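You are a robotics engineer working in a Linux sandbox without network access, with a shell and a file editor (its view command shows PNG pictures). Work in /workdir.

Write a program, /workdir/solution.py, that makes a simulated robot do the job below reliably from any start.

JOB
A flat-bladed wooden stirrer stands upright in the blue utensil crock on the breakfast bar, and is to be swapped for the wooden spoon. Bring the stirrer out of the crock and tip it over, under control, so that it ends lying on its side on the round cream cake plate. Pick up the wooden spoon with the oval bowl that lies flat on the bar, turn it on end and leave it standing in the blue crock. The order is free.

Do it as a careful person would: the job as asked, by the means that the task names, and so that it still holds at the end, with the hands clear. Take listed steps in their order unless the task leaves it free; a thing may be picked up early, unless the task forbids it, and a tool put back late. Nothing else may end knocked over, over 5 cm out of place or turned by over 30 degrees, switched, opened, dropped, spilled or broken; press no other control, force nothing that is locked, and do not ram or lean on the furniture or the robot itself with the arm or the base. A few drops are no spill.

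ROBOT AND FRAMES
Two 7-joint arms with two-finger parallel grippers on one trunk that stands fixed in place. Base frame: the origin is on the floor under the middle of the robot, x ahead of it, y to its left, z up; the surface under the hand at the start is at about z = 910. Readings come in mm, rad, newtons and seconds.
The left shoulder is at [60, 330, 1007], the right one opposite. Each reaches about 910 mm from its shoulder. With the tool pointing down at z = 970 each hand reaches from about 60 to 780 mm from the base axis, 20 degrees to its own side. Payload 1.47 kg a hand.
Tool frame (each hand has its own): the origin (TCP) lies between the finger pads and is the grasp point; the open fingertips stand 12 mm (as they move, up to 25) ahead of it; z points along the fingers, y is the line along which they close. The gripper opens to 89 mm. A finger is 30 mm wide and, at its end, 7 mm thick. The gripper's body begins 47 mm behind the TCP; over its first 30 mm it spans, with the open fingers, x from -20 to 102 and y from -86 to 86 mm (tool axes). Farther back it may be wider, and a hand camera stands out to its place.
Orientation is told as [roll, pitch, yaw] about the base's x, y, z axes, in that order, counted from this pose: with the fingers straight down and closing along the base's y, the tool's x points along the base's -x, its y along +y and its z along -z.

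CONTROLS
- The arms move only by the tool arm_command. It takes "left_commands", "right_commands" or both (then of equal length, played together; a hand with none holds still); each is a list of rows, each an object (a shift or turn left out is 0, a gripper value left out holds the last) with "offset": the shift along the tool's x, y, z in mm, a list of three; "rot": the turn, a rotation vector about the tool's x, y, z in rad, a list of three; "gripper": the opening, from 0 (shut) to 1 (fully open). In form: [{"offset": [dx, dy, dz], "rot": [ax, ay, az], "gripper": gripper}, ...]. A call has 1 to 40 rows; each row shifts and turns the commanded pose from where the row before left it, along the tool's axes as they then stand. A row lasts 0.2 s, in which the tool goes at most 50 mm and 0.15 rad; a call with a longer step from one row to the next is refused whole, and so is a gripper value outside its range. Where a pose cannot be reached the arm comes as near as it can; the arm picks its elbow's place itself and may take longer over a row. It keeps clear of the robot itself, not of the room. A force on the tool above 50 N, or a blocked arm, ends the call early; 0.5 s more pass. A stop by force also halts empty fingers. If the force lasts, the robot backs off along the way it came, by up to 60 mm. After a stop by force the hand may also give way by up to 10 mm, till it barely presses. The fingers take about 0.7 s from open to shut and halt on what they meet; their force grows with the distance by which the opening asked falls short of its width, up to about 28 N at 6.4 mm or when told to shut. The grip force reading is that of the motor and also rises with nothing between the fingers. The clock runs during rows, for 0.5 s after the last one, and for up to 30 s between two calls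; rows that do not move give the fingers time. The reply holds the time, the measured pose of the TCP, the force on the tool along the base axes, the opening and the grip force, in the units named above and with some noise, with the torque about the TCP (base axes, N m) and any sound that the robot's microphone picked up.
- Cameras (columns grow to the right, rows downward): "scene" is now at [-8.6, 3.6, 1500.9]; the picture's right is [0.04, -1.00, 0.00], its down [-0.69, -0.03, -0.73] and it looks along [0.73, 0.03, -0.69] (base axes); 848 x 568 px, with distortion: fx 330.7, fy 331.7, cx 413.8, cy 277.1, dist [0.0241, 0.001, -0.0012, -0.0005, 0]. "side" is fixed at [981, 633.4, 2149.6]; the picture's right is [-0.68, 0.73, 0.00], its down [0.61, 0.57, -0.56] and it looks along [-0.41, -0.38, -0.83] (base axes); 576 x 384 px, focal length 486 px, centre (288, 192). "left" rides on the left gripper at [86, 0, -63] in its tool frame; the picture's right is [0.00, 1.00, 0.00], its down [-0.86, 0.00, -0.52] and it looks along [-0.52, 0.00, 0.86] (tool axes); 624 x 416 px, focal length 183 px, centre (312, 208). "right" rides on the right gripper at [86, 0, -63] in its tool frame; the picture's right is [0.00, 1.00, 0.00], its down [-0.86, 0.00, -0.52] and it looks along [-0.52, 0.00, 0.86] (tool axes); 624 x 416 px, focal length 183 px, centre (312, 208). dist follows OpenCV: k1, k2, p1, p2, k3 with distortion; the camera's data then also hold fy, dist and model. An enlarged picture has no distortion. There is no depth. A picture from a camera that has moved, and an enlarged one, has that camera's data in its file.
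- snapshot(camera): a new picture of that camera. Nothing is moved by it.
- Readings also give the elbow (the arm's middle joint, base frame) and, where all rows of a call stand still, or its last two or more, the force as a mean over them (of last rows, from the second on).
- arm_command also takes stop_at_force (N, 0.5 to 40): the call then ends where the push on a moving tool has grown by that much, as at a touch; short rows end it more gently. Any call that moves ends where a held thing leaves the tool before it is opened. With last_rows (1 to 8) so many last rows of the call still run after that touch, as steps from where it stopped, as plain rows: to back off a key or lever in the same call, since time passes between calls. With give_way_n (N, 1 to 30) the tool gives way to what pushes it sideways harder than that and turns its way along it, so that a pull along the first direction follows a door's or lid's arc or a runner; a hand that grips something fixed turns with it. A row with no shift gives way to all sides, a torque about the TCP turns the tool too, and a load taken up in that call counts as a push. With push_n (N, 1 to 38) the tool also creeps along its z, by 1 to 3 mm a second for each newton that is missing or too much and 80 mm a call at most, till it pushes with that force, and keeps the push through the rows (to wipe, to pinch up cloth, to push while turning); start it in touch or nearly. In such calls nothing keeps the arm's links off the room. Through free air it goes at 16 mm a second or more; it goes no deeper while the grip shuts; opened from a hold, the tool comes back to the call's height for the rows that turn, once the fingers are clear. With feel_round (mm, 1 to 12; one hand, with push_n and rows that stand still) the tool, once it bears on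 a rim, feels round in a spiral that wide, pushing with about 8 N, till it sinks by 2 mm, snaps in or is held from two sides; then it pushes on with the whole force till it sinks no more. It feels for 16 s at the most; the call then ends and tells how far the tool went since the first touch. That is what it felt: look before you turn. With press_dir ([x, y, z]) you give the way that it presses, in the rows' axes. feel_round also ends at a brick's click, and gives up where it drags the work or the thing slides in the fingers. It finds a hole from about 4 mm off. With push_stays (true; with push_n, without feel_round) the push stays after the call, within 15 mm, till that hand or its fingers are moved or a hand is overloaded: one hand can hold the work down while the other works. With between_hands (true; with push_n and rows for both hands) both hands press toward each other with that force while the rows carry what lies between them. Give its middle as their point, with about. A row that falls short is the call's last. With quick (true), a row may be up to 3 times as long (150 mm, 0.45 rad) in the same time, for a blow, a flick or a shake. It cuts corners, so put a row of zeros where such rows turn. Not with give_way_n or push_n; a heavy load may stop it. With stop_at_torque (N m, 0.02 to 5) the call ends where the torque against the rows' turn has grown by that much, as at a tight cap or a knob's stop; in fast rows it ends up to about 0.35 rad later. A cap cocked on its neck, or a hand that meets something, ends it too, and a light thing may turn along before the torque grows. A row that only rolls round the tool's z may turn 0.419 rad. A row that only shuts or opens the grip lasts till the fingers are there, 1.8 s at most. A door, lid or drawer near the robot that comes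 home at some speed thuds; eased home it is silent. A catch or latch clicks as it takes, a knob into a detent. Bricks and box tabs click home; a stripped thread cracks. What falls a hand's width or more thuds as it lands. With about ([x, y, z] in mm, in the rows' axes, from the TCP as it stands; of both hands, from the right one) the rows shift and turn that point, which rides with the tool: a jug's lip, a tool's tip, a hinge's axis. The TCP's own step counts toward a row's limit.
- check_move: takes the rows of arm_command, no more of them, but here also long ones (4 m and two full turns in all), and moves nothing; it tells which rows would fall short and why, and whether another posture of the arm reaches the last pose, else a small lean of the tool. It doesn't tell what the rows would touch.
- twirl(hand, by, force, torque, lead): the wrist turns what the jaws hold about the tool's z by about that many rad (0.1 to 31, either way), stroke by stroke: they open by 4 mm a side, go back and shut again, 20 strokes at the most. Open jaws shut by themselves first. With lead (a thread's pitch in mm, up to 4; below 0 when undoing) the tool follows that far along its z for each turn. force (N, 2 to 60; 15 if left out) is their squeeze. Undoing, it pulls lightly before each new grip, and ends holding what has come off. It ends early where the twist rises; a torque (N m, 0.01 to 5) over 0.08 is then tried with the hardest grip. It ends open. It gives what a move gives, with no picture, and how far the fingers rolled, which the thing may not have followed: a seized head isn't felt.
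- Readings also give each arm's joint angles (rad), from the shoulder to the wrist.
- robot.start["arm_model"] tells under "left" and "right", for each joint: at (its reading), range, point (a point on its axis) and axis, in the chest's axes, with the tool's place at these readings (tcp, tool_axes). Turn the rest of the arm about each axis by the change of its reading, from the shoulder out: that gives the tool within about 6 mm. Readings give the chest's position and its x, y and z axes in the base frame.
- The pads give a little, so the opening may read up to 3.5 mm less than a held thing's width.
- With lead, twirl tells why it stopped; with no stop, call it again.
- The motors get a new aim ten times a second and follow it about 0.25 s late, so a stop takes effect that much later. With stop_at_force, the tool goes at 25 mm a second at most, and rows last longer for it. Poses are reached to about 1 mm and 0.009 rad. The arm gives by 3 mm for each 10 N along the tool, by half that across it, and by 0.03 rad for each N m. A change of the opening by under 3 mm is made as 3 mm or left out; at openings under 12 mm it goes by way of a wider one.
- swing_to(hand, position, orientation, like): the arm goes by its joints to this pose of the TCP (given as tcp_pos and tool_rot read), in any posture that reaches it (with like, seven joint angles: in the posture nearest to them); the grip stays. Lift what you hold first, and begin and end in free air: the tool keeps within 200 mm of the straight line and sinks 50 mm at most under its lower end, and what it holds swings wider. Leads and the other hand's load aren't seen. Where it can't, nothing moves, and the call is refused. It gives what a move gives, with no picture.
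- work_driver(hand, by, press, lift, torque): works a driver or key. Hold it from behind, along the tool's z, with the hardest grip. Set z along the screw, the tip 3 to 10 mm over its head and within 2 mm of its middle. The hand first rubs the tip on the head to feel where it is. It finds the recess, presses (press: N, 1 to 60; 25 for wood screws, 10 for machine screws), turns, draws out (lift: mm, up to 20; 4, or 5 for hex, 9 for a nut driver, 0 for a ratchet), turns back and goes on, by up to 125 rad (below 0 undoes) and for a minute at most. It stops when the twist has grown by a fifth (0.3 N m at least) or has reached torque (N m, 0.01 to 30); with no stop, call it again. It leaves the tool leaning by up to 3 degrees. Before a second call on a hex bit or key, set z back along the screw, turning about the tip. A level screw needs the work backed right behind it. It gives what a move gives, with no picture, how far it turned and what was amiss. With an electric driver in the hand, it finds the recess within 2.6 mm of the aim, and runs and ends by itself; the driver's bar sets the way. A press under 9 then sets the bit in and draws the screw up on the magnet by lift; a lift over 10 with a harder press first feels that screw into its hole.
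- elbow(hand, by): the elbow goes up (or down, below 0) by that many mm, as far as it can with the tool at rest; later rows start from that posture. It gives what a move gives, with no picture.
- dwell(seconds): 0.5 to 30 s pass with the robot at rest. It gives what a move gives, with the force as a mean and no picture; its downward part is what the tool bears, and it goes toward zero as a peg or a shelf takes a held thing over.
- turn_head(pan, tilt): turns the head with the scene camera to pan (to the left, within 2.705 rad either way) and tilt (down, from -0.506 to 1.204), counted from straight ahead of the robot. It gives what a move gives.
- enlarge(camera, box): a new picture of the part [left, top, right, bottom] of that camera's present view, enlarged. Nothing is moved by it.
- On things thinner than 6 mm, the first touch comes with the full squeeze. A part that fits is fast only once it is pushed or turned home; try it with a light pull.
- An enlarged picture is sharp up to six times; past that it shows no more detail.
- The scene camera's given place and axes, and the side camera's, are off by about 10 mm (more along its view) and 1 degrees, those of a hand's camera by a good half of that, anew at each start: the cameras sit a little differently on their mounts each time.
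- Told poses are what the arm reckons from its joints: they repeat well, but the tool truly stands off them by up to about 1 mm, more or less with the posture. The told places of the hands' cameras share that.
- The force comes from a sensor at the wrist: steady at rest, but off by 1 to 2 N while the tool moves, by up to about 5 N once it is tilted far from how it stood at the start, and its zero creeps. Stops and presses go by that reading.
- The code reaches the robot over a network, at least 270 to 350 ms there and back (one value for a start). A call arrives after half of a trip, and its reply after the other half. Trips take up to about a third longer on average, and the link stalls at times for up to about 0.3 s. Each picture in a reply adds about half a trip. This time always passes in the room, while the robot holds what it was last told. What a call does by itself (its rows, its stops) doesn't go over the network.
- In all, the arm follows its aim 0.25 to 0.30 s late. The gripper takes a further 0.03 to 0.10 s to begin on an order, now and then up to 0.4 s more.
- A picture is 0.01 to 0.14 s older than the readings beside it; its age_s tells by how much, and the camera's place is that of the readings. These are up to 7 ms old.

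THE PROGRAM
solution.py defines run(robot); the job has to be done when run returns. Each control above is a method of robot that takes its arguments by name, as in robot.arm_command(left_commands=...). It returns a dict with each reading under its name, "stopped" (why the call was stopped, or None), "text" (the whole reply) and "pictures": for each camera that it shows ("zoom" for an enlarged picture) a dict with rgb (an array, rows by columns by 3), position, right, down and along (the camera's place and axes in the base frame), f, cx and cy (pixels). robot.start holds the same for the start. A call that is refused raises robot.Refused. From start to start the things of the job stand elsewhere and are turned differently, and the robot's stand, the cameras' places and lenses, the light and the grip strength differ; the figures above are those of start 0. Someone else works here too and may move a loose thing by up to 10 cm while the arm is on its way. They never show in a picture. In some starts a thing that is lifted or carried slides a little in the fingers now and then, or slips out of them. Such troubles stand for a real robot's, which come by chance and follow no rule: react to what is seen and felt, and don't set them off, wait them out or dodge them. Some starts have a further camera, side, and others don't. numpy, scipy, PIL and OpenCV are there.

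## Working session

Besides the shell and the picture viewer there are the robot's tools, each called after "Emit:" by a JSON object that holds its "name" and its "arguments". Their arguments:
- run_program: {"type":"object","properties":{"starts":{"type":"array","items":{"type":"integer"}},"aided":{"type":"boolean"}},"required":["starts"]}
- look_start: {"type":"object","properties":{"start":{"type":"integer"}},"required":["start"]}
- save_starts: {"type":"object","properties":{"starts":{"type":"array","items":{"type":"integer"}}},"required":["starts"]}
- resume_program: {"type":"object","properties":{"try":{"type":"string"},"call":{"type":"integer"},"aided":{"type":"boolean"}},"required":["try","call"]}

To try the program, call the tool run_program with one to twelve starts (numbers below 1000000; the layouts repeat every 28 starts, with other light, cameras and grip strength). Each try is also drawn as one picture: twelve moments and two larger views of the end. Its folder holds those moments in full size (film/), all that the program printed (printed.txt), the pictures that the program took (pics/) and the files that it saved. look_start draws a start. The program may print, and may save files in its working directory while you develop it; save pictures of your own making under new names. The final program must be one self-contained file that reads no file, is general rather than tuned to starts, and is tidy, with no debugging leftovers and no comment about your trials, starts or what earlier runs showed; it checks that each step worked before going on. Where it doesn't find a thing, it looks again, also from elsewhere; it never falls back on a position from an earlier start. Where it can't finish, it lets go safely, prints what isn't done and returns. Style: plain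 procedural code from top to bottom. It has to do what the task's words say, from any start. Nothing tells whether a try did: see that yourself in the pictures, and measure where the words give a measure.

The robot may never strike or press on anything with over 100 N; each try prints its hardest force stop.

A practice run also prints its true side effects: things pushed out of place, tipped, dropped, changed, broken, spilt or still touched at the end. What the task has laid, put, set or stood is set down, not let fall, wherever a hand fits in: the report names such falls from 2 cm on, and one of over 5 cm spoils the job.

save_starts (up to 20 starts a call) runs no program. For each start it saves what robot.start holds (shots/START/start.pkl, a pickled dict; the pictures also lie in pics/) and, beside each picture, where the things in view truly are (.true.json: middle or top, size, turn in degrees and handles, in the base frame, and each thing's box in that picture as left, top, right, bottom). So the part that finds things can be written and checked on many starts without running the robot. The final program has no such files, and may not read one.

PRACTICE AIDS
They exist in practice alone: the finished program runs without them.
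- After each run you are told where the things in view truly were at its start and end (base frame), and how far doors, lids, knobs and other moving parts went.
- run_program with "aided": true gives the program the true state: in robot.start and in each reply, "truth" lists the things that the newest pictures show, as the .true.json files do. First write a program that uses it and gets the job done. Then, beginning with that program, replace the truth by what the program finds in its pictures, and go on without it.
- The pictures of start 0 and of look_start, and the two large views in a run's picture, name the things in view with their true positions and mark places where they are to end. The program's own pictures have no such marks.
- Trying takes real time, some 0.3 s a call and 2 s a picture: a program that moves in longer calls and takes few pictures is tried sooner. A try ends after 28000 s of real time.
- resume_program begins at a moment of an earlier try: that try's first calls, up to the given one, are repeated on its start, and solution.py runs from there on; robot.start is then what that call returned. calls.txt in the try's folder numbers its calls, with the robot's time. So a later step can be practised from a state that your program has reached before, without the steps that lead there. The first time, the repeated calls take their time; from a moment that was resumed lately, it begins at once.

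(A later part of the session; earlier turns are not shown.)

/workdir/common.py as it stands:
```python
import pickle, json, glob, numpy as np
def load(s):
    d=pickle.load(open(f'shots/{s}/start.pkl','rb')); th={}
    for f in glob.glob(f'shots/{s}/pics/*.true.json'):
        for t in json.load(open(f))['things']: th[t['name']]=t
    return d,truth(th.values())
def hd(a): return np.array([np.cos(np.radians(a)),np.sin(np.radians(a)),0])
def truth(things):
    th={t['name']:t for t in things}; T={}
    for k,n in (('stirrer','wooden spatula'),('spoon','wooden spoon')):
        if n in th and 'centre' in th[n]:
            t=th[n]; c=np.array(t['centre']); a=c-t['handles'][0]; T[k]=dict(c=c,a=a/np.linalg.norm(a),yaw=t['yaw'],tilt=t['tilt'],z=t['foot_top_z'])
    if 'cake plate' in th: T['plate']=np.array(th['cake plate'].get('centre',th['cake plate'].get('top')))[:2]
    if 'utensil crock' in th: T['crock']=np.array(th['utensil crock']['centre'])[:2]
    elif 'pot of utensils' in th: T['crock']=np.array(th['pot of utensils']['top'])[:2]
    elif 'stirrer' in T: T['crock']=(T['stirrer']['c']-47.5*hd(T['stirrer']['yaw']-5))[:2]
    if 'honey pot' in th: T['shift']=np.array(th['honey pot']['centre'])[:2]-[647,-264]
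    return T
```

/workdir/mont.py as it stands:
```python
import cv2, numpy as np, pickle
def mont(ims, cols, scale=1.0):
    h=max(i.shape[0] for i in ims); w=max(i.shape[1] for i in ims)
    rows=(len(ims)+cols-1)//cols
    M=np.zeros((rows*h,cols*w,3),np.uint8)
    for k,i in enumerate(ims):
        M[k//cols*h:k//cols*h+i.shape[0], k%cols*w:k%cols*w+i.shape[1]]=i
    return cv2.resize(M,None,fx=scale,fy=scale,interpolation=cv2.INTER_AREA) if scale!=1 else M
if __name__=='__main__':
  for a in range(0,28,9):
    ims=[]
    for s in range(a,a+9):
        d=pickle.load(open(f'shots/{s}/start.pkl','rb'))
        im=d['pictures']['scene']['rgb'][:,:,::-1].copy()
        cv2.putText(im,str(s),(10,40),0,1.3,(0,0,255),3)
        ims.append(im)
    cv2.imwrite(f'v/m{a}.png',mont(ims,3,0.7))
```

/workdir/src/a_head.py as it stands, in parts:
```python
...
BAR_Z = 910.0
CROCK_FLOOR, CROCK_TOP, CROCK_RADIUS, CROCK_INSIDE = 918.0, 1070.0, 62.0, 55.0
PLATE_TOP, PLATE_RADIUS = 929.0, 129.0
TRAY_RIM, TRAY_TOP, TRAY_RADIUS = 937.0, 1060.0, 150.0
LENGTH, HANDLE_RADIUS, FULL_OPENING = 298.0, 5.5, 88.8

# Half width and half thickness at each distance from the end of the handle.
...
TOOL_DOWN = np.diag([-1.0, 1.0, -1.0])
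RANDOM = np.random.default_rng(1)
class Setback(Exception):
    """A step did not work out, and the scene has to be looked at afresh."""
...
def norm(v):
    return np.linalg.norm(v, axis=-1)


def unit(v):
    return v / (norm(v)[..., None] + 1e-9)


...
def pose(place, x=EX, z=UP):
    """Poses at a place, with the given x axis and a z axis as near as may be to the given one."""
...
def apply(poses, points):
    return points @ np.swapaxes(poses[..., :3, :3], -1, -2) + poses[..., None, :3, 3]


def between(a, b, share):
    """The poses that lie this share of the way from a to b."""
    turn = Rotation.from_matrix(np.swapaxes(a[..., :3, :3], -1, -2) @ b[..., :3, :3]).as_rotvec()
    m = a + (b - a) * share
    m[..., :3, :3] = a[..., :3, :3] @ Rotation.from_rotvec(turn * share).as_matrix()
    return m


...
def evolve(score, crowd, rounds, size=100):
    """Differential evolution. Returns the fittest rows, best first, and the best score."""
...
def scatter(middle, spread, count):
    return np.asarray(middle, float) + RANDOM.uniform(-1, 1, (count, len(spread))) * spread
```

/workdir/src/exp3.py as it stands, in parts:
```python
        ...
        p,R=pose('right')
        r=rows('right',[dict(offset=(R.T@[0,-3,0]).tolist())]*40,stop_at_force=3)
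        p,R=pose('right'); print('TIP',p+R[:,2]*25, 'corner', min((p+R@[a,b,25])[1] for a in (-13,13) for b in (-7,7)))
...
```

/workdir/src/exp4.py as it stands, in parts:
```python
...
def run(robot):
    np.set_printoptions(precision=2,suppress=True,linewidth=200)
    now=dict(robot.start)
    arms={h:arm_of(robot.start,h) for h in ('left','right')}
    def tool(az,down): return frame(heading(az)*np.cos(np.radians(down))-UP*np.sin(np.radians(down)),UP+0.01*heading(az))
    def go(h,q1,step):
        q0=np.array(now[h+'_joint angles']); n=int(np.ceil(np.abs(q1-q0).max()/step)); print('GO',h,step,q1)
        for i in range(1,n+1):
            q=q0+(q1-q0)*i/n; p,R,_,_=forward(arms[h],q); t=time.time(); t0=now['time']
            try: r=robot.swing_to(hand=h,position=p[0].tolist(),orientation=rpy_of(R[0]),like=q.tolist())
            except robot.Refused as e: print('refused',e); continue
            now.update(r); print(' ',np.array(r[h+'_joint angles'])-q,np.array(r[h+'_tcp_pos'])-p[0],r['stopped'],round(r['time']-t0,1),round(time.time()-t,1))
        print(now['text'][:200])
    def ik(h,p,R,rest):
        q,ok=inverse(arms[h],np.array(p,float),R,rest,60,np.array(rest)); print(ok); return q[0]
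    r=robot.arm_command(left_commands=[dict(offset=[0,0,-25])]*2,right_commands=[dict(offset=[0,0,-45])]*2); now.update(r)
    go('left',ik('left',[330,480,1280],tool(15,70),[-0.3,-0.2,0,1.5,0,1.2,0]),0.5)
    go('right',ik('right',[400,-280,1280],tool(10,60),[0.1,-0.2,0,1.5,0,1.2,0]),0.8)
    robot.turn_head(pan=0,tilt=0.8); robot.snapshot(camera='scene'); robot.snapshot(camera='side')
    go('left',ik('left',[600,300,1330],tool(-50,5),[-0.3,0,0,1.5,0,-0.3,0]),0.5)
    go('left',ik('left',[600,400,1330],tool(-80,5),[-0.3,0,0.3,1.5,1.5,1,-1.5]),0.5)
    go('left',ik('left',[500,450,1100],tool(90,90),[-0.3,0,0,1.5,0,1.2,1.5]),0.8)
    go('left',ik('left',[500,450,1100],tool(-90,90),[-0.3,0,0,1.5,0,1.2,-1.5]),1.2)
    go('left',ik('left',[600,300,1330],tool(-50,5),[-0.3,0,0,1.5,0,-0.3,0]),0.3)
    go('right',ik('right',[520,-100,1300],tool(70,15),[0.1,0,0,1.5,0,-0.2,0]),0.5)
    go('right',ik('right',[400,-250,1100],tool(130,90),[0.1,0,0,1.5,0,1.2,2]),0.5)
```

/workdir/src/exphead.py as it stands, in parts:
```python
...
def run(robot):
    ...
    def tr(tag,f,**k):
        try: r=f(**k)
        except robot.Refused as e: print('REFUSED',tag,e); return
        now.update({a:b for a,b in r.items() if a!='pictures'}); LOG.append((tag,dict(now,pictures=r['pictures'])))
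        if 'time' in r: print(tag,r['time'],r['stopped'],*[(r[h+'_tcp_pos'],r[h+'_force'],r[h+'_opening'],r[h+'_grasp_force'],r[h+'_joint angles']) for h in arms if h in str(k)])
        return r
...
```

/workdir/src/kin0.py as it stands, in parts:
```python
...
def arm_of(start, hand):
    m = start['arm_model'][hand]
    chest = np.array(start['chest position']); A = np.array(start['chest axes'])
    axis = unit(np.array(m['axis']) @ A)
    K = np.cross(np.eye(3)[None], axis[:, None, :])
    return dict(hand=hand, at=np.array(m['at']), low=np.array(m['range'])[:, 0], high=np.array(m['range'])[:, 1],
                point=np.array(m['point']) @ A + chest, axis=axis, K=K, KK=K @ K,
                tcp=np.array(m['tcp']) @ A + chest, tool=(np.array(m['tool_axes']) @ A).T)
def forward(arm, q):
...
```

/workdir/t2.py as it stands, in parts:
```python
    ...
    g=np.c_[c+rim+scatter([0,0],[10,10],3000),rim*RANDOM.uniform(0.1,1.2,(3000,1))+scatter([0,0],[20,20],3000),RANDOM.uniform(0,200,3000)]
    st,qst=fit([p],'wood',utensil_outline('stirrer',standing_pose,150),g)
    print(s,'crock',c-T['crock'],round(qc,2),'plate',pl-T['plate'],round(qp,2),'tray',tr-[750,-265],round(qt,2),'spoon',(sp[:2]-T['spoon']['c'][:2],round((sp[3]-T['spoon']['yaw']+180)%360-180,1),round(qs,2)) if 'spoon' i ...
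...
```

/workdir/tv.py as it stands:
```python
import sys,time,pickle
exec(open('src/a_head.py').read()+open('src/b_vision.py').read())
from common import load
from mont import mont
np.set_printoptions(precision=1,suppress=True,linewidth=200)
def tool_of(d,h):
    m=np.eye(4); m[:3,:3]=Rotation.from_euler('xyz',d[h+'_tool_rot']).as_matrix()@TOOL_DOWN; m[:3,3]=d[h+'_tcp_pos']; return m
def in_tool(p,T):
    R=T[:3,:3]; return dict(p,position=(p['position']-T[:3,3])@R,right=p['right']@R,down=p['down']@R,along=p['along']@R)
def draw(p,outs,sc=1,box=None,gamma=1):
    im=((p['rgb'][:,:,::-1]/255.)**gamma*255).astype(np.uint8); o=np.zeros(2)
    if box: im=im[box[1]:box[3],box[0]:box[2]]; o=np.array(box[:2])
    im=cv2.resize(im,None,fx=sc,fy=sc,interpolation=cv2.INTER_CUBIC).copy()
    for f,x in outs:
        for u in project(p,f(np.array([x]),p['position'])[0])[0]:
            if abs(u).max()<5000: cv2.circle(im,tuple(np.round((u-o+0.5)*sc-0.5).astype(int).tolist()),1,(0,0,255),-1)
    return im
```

View /workdir/v/a.png

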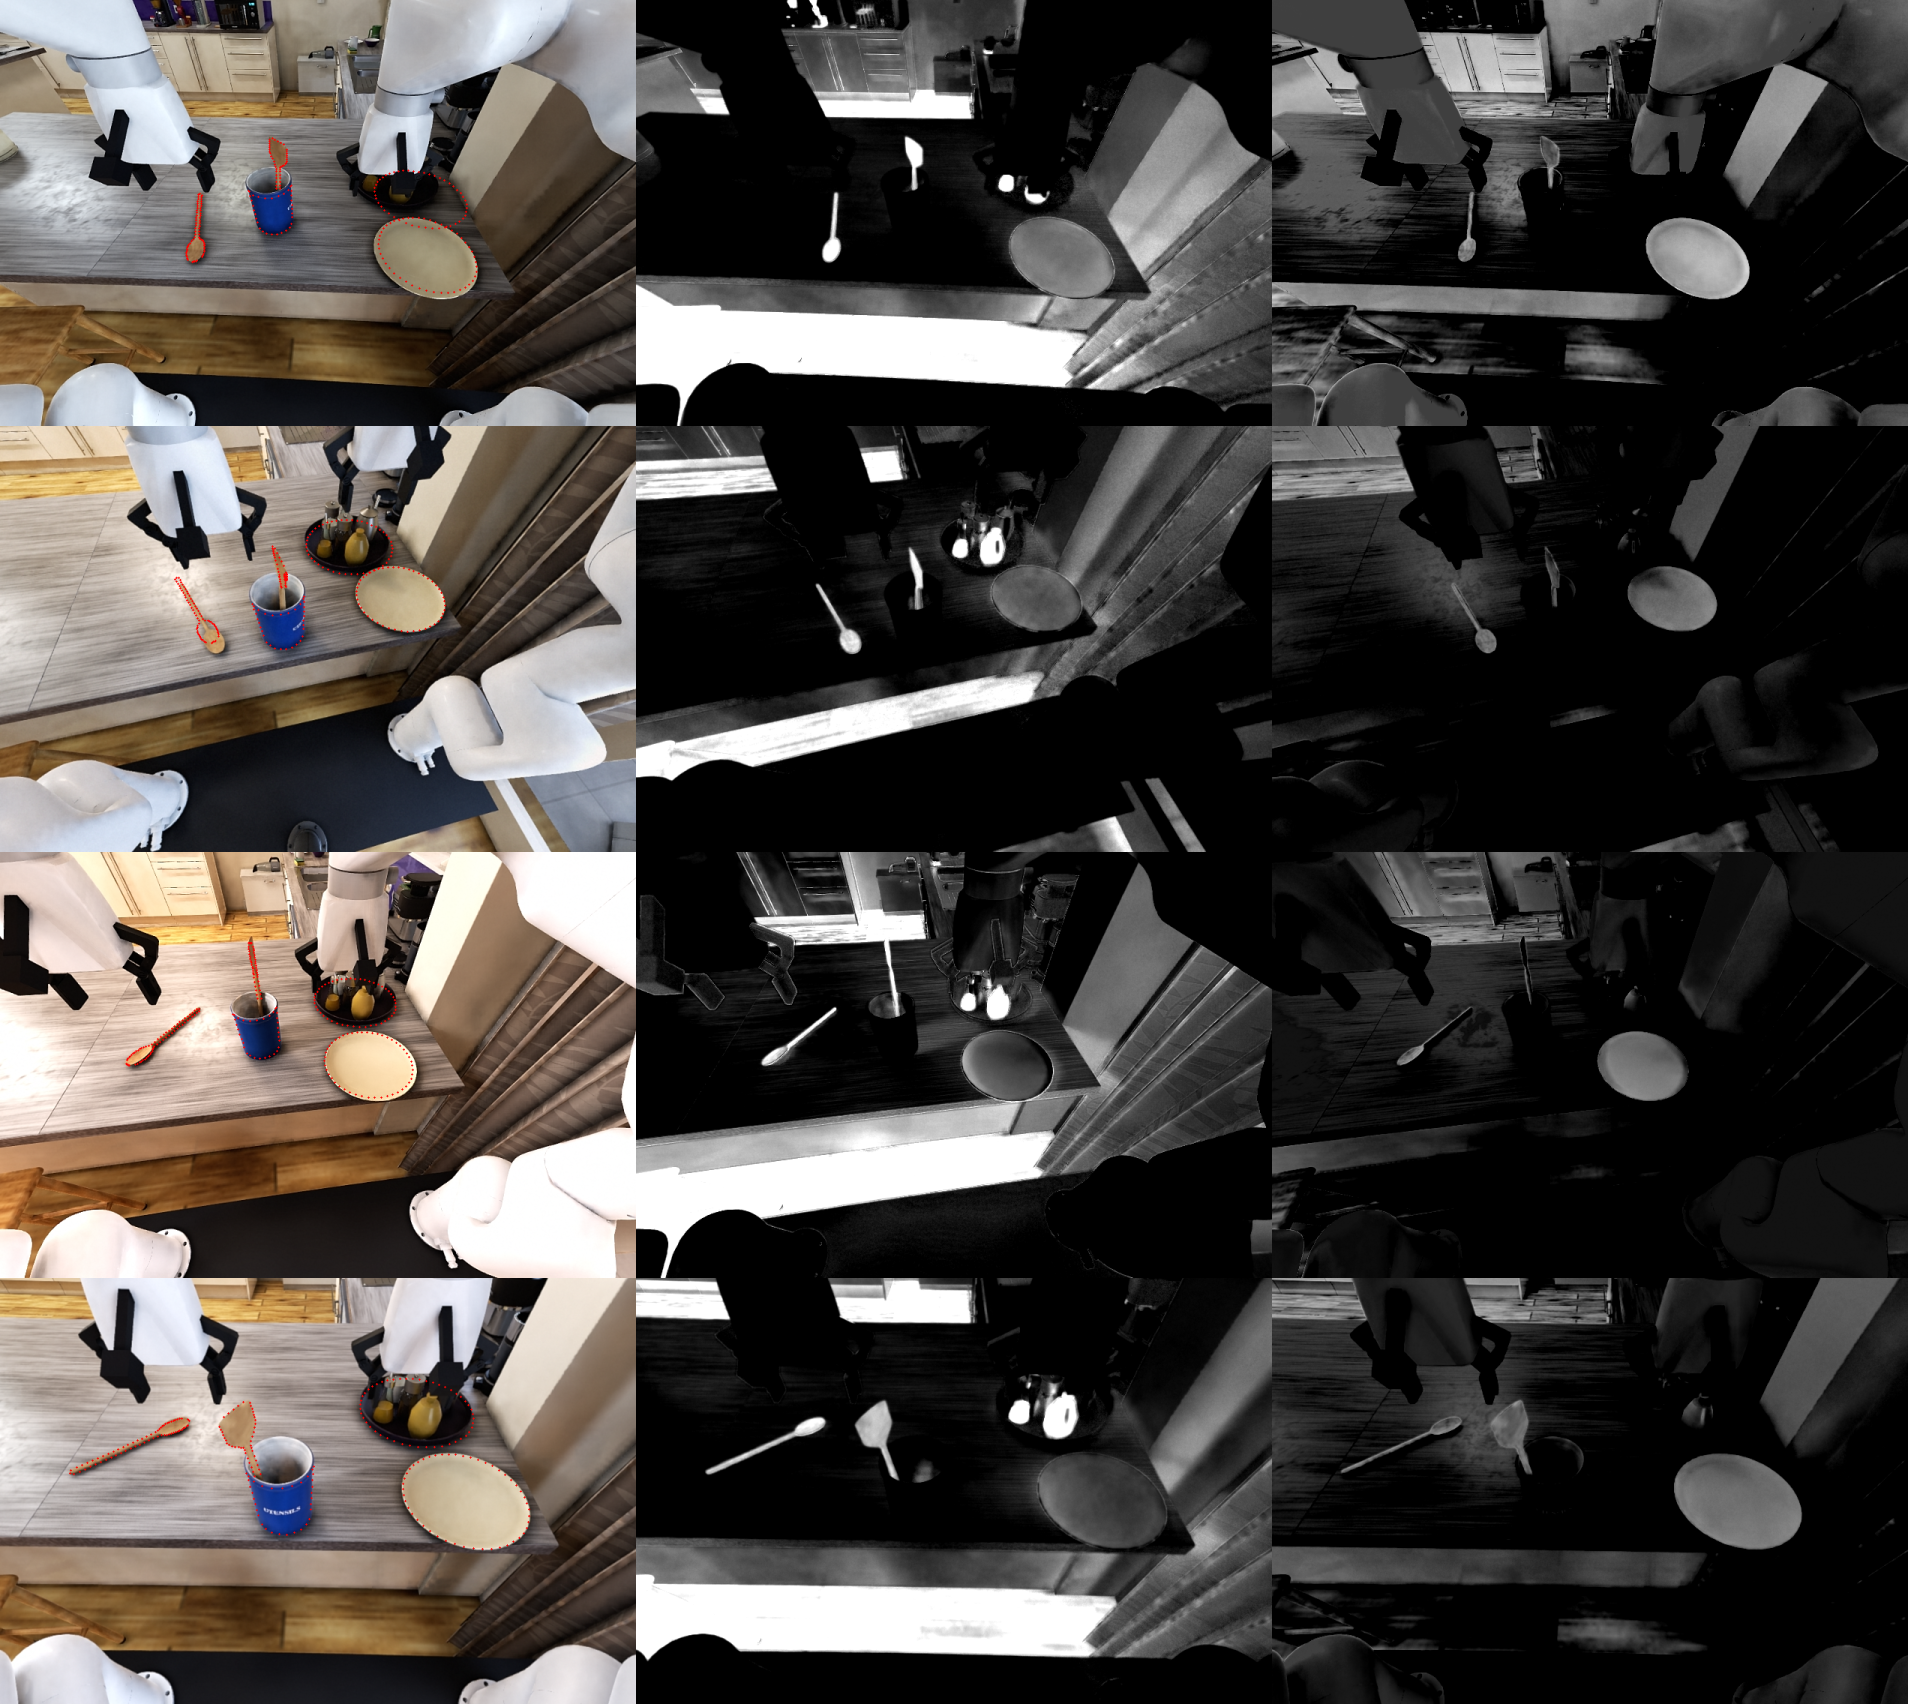

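```bash
cd /workdir; cat > src/c_motion.py <<'EOF'

# ---------------------------------------------------------------- the arms and what is in their way

def read_arm(start, hand):
    model, chest, axes = start['arm_model'][hand], np.array(start['chest position']), np.array(start['chest axes'])
    axis, tool_axes = unit(np.array(model['axis']) @ axes), np.array(model['tool_axes']) @ axes
    return dict(at=np.array(model['at']), range=np.array(model['range']), axis=axis,
                point=np.array(model['point']) @ axes + chest, skew=np.cross(np.eye(3), axis[:, None]),
                tool=pose(np.array(model['tcp']) @ axes + chest, tool_axes[0], tool_axes[2]))


def forward(arm, q):
    """Tool poses, joint places and joint axes for rows of joint angles."""
    angle = (q - arm['at'])[..., None, None]
    m, points, axes = np.tile(np.eye(4), (len(q), 1, 1)), [], []
    for i, (point, skew) in enumerate(zip(arm['point'], arm['skew'])):
        points.append(m[:, :3, :3] @ point + m[:, :3, 3])
        axes.append(m[:, :3, :3] @ arm['axis'][i])
        m[:, :3, :3] = m[:, :3, :3] @ (np.eye(3) + np.sin(angle[:, i]) * skew + (1 - np.cos(angle[:, i])) * (skew @ skew))
        m[:, :3, 3] = points[-1] - m[:, :3, :3] @ point
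    return m @ arm['tool'], np.stack(points, 1), np.stack(axes, 1)


def inverse(arm, goals, q, rounds):
    """Joint angles for the goals, by the least change from q, and whether they get there."""
    for _ in range(rounds):
        tool, points, axes = forward(arm, q)
        turn = Rotation.from_matrix(goals[:, :3, :3] @ np.swapaxes(tool[:, :3, :3], 1, 2)).as_rotvec()
        error = np.c_[(goals - tool)[:, :3, 3] / 300, turn]
        effect = np.concatenate([np.cross(axes, tool[:, None, :3, 3] - points) / 300, axes], 2)
        step = (effect @ np.linalg.solve(np.swapaxes(effect, 1, 2) @ effect + 1e-3 * np.eye(6), error[..., None]))[..., 0]
        step *= np.minimum(1, 0.4 / (abs(step).max(1, keepdims=True) + 1e-9))
        q = np.clip(q + step, arm['range'][:, 0] + 0.15, arm['range'][:, 1] - 0.15)
    return q, norm(error) < 0.005


def fingertip(opening):
    """How far the fingertips stand ahead of the TCP."""
    return np.sqrt(55 ** 2 - (35.5 - (FULL_OPENING - opening) / 2) ** 2) - 30


def utensil_balls(place):
    balls = np.array([[s, 0, 0, 9] for s in range(5, 230, 22)] + [[s, y, 0, 13] for s in (250, 270, 288) for y in (-17, 0, 17)])
    return apply(place, balls[:, :3]), balls[:, 3]


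def body_balls(w, hand, q, opening):
    """Balls that cover the arm, the gripper's body and the fingers: middles and radii of each group."""
    tool, points, axes = forward(w['arm'][hand], q)
    sign = 1 if hand == 'right' else -1
    shoulder, elbow, wrist = points[:, 1], points[:, 3], points[:, 4]
    upper, fore, across, hinge = points[:, 2] - shoulder, sign * axes[:, 4], sign * axes[:, 3], sign * axes[:, 5]
    bend = wrist - 342 * fore
    arm = [(shoulder + 0.35 * upper + sign * 80 * axes[:, 1], 45), (shoulder + 0.45 * upper, 55), (shoulder + 0.75 * upper, 55),
           (elbow + 60 * across, 48), (elbow, 55), (elbow - 85 * across, 50), (bend + 85 * fore - 85 * across, 50),
           (bend + 90 * fore, 48), (bend + 150 * fore, 48), (bend + 210 * fore, 48), (bend + 275 * fore - 40 * hinge, 45),
           (wrist - 70 * hinge, 45), (wrist, 55), (points[:, 6] - 97 * tool[:, :3, 2], 50), (points[:, 6] - 45 * tool[:, :3, 2], 45)]
    half, tip = opening / 2, fingertip(opening)
    body = np.array([[0, 0, -150, 48], [70, 0, -105, 15]] + [
        b for s in (-1, 1) for b in ([0, s * 22, -88, 40], [-42, s * 15, -93, 22], [-42, s * 15, -120, 22],
                                     [97, s * 8, -68, 22], [0, s * (half + 24), -55, 18], [0, s * (half + 10), tip - 45, 17])])
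    fingers = np.array([[x, s * (half + 4), tip - z, 9] for s in (-1, 1) for x in (-7, 7) for z in (8, 24)])
    return ((np.stack([p for p, _ in arm], 1), np.array([r + 12 for _, r in arm])),
            (apply(tool, body[:, :3]), body[:, 3]), (apply(tool, fingers[:, :3]), fingers[:, 3])), tool


def gap_to_balls(balls, others):
    (a, ra), (b, rb) = balls, others
    square = (a * a).sum(-1)[..., None] + (b * b).sum(-1)[..., None, :] - 2 * a @ np.swapaxes(b, -1, -2)
    return (np.sqrt(np.maximum(square, 0)) - ra[:, None] - rb).min((-1, -2))


def gap_to_corner(balls, a, b):
    """Gap between balls and the solid where both of these distances are negative."""
    return (np.hypot(np.maximum(a, 0), np.maximum(b, 0)) + np.minimum(np.maximum(a, b), 0) - balls[1]).min(-1)


def gap_to_drum(balls, middle, radius, top):
    return gap_to_corner(balls, norm(balls[0][..., :2] - middle) - radius, balls[0][..., 2] - top)


def clearance(w, hand, q, opening, working=False):
    """Least gap to the surroundings in each posture. While working, the contacts that the work needs don't count."""
    (arm, body, fingers), tool = body_balls(w, hand, q, opening)
    load = [utensil_balls(tool @ w['load'])] if w['holder'] == hand else []
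    other = 'left' if hand == 'right' else 'right'
    beside = body_balls(w, other, joints(w, other)[None], FULL_OPENING)[0]
    head = np.array([[-30, 0, z] for z in range(950, 1450, 70)] + [[-40, 0, 1500]]), np.array([60] * 8 + [120])
    front, end = w['corner']
    gaps = [gap_to_balls(part, (arm[0][:, :9], arm[1][:9])) for part in [body, fingers] + load]
    for part in [arm, body, fingers] + load:
        x, y, z = np.moveaxis(part[0], -1, 0)
        gaps += [gap_to_balls(part, (thing[0], thing[1] + 25)) for thing in (*beside[:2], head)]
        gaps += [(y - (end - CURTAIN_GAP) - part[1]).min(-1), gap_to_corner(part, y - end, front + PILLAR_BACK - x),
                 gap_to_drum(part, *w['clutter'])]
        if w['crock'] is None:
            continue
        if not working or part is arm or part is body:
            gaps += [(z - BAR_Z - part[1]).min(-1), gap_to_drum(part, w['plate'], PLATE_RADIUS, PLATE_TOP)]
        if not working or part is arm or part is body or part is fingers:
            gaps.append(gap_to_drum(part, w['crock'], CROCK_RADIUS, CROCK_TOP))
        if w['standing'] is not None and not (working and w['at_crock']):
            gaps.append(gap_to_balls(part, utensil_balls(w['standing'])) - 10)
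    return np.min(gaps, 0)


def crowding(gap):
    return 3 * np.maximum(0, 1 - gap / 35) ** 2 + FORBIDDEN * (gap < 2)


def awkwardness(arm, q):
    room = np.minimum(q - arm['range'][:, 0], arm['range'][:, 1] - q)
    strain = np.c_[np.maximum(0, 0.5 - room), np.maximum(0, 1.0 - q[:, 3]), np.maximum(0, q[:, 5] - 2.2)]
    return 10 * (strain ** 2).sum(1) + (q ** 2) @ [0.1, 0.2, 0.15, 0, 0.08, 0, 0.02]


# ---------------------------------------------------------------- moving

def joints(w, hand):
    return np.array(w['now'][hand + '_joint angles'])


def tool_pose(w, hand):
    axes = Rotation.from_euler('xyz', w['now'][hand + '_tool_rot']).as_matrix() @ TOOL_DOWN
    return pose(np.array(w['now'][hand + '_tcp_pos']), axes[:, 0], axes[:, 2])


def opening_of(w, hand):
    return w['now'][hand + '_opening']


def command(w, hand, control, may_touch=False, **arguments):
    """Run one moving control and check how it went. Tells whether it ended on a touch."""
    w['bias'].pop(hand, None)
    try:
        reply = control(**arguments)
    except w['robot'].Refused as refusal:
        raise Setback(f'the {hand} arm refused a move: {refusal}')
    w['now'].update(reply)
    if w['holder'] == hand and opening_of(w, hand) < 4:
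        w['holder'] = None
        raise Setback(f'the {w["kind"]} slipped out of the {hand} hand')
    if reply['stopped'] and not (may_touch and 'as much as was asked' in reply['stopped']):
        raise Setback(reply['stopped'])
    return bool(reply['stopped'])


def play(w, hand, rows, **arguments):
    return command(w, hand, w['robot'].arm_command, 'stop_at_force' in arguments, **{hand + '_commands': rows}, **arguments)


def set_opening(w, hand, opening):
    play(w, hand, [dict(gripper=opening / FULL_OPENING)])


def glide(w, hand, goal, step=20.0, **arguments):
    """Move the tool along a straight line. Tells whether it ended on a touch."""
    here = tool_pose(w, hand)
    turn = Rotation.from_matrix(here[:3, :3].T @ goal[:3, :3]).as_rotvec()
    count = int(np.clip(np.ceil(max(norm((goal - here)[:3, 3]) / step, norm(turn) / 0.08)), 1, 40))
    rows = [dict(offset=((goal - here)[:3, 3] @ between(here, goal, i / count)[:3, :3] / count).tolist(),
                 rot=(turn / count).tolist()) for i in range(count)]
    touched = play(w, hand, rows, **arguments)
    if not touched and norm((goal - tool_pose(w, hand))[:3, 3]) > 8:
        raise Setback(f'the {hand} hand fell short of its goal')
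    return touched


def find_route(w, hand, goal):
    """Postures that lead to the goal through free air, with a load kept over the bar; None if there are none."""
    here, opening, share = joints(w, hand), opening_of(w, hand), np.linspace(0, 3, 37)
    blend = np.maximum(0, 1 - abs(share[:, None] - np.arange(4)))
    straight = np.linspace(here, goal, 4)
    end_gaps = clearance(w, hand, straight[[0, 3]], opening)
    allowance = np.maximum(0, np.maximum(30 - end_gaps[0] - 70 * share, 30 - end_gaps[1] - 70 * (3 - share)))

    def knots(detours):
        return straight + np.pad(detours.reshape(-1, 2, 7), [(0, 0), (1, 1), (0, 0)])

    def risk(detours):
        q = (blend @ knots(detours)).reshape(-1, 7)
        gap = clearance(w, hand, q, opening).reshape(len(detours), -1) + allowance
        place = forward(w['arm'][hand], q)[0][:, :3, 3].reshape(len(detours), -1, 3)
        overhang = np.maximum(0, w['corner'][0] + 70 - place[..., 0]).max(1) * (w['holder'] == hand)
        beyond = (abs(q - w['arm'][hand]['range'].mean(1)) > np.ptp(w['arm'][hand]['range'], axis=1) / 2 - 0.12)
        cost = crowding(gap.min(1) - 10) + crowding(gap - 10).mean(1) + overhang / 40
        return cost + FORBIDDEN * beyond.reshape(len(detours), -1, 7)[:, 4:-4].any((1, 2)), norm(np.diff(place, axis=1)).sum(1)

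    def score(detours):
        cost, length = risk(detours)
        return -cost - length / 500 - 0.3 * norm(detours)

    best = np.zeros((1, 14))
    if risk(best)[0][0] > 0.3:
        guesses = RANDOM.normal(0, 1, (200, 14)) * RANDOM.uniform(0.05, 0.6, (200, 1))
        guesses[:, 7:] += guesses[:, :7] * 0.7
        best = evolve(score, np.r_[best, guesses], 14, 40)[0][:1]
    if risk(best)[0][0] >= FORBIDDEN:
        return None
    corners, route = (knots(best)[0] if best.any() else straight[[0, 3]]), []
    for a, b in zip(corners, corners[1:]):
        route += list(np.linspace(a, b, int((abs(b - a) / SWING_STEP).max()) + 2)[1:])
    return route


def swing(w, hand, q):
    goal = forward(w['arm'][hand], q[None])[0][0]
    with warnings.catch_warnings():
        warnings.simplefilter('ignore')
        angles = Rotation.from_matrix(goal[:3, :3] @ TOOL_DOWN).as_euler('xyz')
    command(w, hand, w['robot'].swing_to, hand=hand, position=goal[:3, 3].tolist(), orientation=angles.tolist(), like=q.tolist())


def rank_postures(w, hand, stages, price):
    """Options and starting postures from which all stages can be reached in straight moves, best first."""
    arm, here, opening = w['arm'][hand], joints(w, hand), opening_of(w, hand)
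    odds = np.exp(-0.6 * (price - price.min()))
    option = RANDOM.choice(len(price), min(2000, 120 * len(price)), p=odds / odds.sum())
    seeds = scatter([0.2, -0.1, 0, 1.6, 0, 0.7, 0], [0.9, 0.6, 1.1, 0.4, 1.6, 1.3, 2.4], len(option))
    seeds[::4] = here
    for rounds in (22, 12, 12):
        q, reached = inverse(arm, stages[0, option], seeds, rounds)
        cost = price[option] + 0.2 * norm(q - here) + crowding(clearance(w, hand, q, opening) - 8) + FORBIDDEN * ~reached
        walk, worst, gap = q, awkwardness(arm, q), np.full(len(q), np.inf)
        for a, b in zip(stages[:, option], stages[1:, option]):
            for share in (1 / 3, 2 / 3, 1):
                before, (walk, reached) = walk, inverse(arm, between(a, b, share), walk, 5)
                cost += FORBIDDEN * ~reached + 5 * np.maximum(0, abs(walk - before).max(1) - 0.35)
                worst = np.maximum(worst, awkwardness(arm, walk))
                gap = np.minimum(gap, clearance(w, hand, walk, opening, working=True))
        cost += worst + crowding(gap + np.clip(gap, 0, 20))
        order = np.argsort(cost)[:50]
        ranking = [(option[i], q[i]) for i in order if cost[i] < FORBIDDEN]
        option, seeds = np.tile(option[order], 8), np.tile(q[order], (8, 1))
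        seeds[len(order):] += RANDOM.normal(0, 0.25, seeds[len(order):].shape)
    return ranking


def travel(w, hand, stages, price):
    """Go to the first stage of the best option; stages holds a pose for each stage and option. Returns the option."""
    for option, q in rank_postures(w, hand, stages, price)[::12]:
        route = find_route(w, hand, q)
        if route is not None:
            for posture in route:
                swing(w, hand, posture)
            return option
    raise Setback(f'no clear way was found for the {hand} arm')

EOF
python - <<'EOF'
import re
s=open('/workdir/src/a_head.py').read()
s=s.replace("""LENGTH, HANDLE_RADIUS, FULL_OPENING = 298.0, 5.5, 88.8
""","""CURTAIN_GAP, PILLAR_BACK = 70.0, 255.0      # curtain beyond the bar's end, pillar behind the bar's front edge
LENGTH, HANDLE_RADIUS, FULL_OPENING = 298.0, 5.5, 88.8
SWING_STEP = np.array([0.5, 0.5, 0.6, 0.5, 0.9, 0.8, 1.1])
FORBIDDEN = 100.0
""")
open('/workdir/src/a_head.py','w').write(s)
EOF
cat > t3.py <<'EOF'
exec(open('tv.py').read()); exec(open('src/c_motion.py').read())
d,T=load(0)
w=dict(arm={h:read_arm(d,h) for h in ('left','right')},now=dict(d))
for h in ('left','right'):
    print(forward(w['arm'][h],joints(w,h)[None])[0][0]-tool_pose(w,h))
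q0=np.array([0.13,-0.68,0,1.91,0.02,1.39,-0.04]); q1=np.array([1.54,-0.76,-0.92,2.03,0.39,0.57,-1.02])
q=q0+(q1-q0)*2/3+[-0.5,0.04,0.31,-0.04,-0.06,0.26,0.26]
(arm,body,f),tool=body_balls(w,'right',np.array([q,q1+[-0.98,0.1,0.6,-0.08,-0.08,0.52,0.47]]),88.8)
print(arm[0][...,1]-arm[1]+12); print(arm[0][0]); print(body[0][0])
EOF
python t3.py
```

```text
[[ 0.  -0.  -0.  -0.1]
 [-0.  -0.  -0.  -0.3]
 [ 0.  -0.   0.   0.2]
 [ 0.   0.   0.   0. ]]
[[ 0.   0.   0.   0.3]
 [ 0.  -0.  -0.  -0.4]
 [-0.  -0.   0.   0.1]
 [ 0.   0.   0.   0. ]]
[[-343.2 -430.7 -461.  -416.  -478.6 -552.5 -550.8 -468.7 -453.  -437.3 -451.4 -459.4 -409.7 -402.4 -370.3]
 [-340.8 -428.1 -456.8 -410.5 -473.7 -548.3 -547.2 -464.4 -449.9 -435.3 -449.1 -457.3 -410.3 -407.4 -372.3]]
[[ -38.5 -298.2 1086.1]
 [ -11.1 -375.7 1108.6]
 [ -58.4 -406.  1176.2]
 [ -76.2 -368.  1276. ]
 [ -56.9 -423.6 1264.6]
 [ -29.6 -502.5 1248.4]
 [  32.9 -500.8 1345.4]
 [  10.2 -420.7 1363. ]
 [  65.6 -405.  1379.9]
 [ 121.  -389.3 1396.8]
 [ 195.3 -406.4 1399.9]
 [ 267.9 -414.4 1407.4]
 [ 242.9 -354.7 1434. ]
 [ 300.7 -352.4 1483.2]
 [ 328.9 -325.3 1448.9]]
[[ 353.2 -302.  1419.4]
 [ 415.4 -251.6 1442. ]
 [ 372.6 -253.  1380.1]
 [ 351.7 -277.1 1351.4]
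 [ 337.1 -291.2 1369.2]
 [ 444.9 -215.8 1438.4]
 [ 360.6 -200.4 1361.7]
 [ 381.6 -199.6 1346.1]
 [ 401.  -286.5 1376.9]
 [ 371.1 -299.9 1349.3]
 [ 356.4 -314.  1367.1]
 [ 455.2 -228.  1437.3]
 [ 448.7 -304.6 1351.7]
 [ 451.6 -282.5 1338.2]]
```

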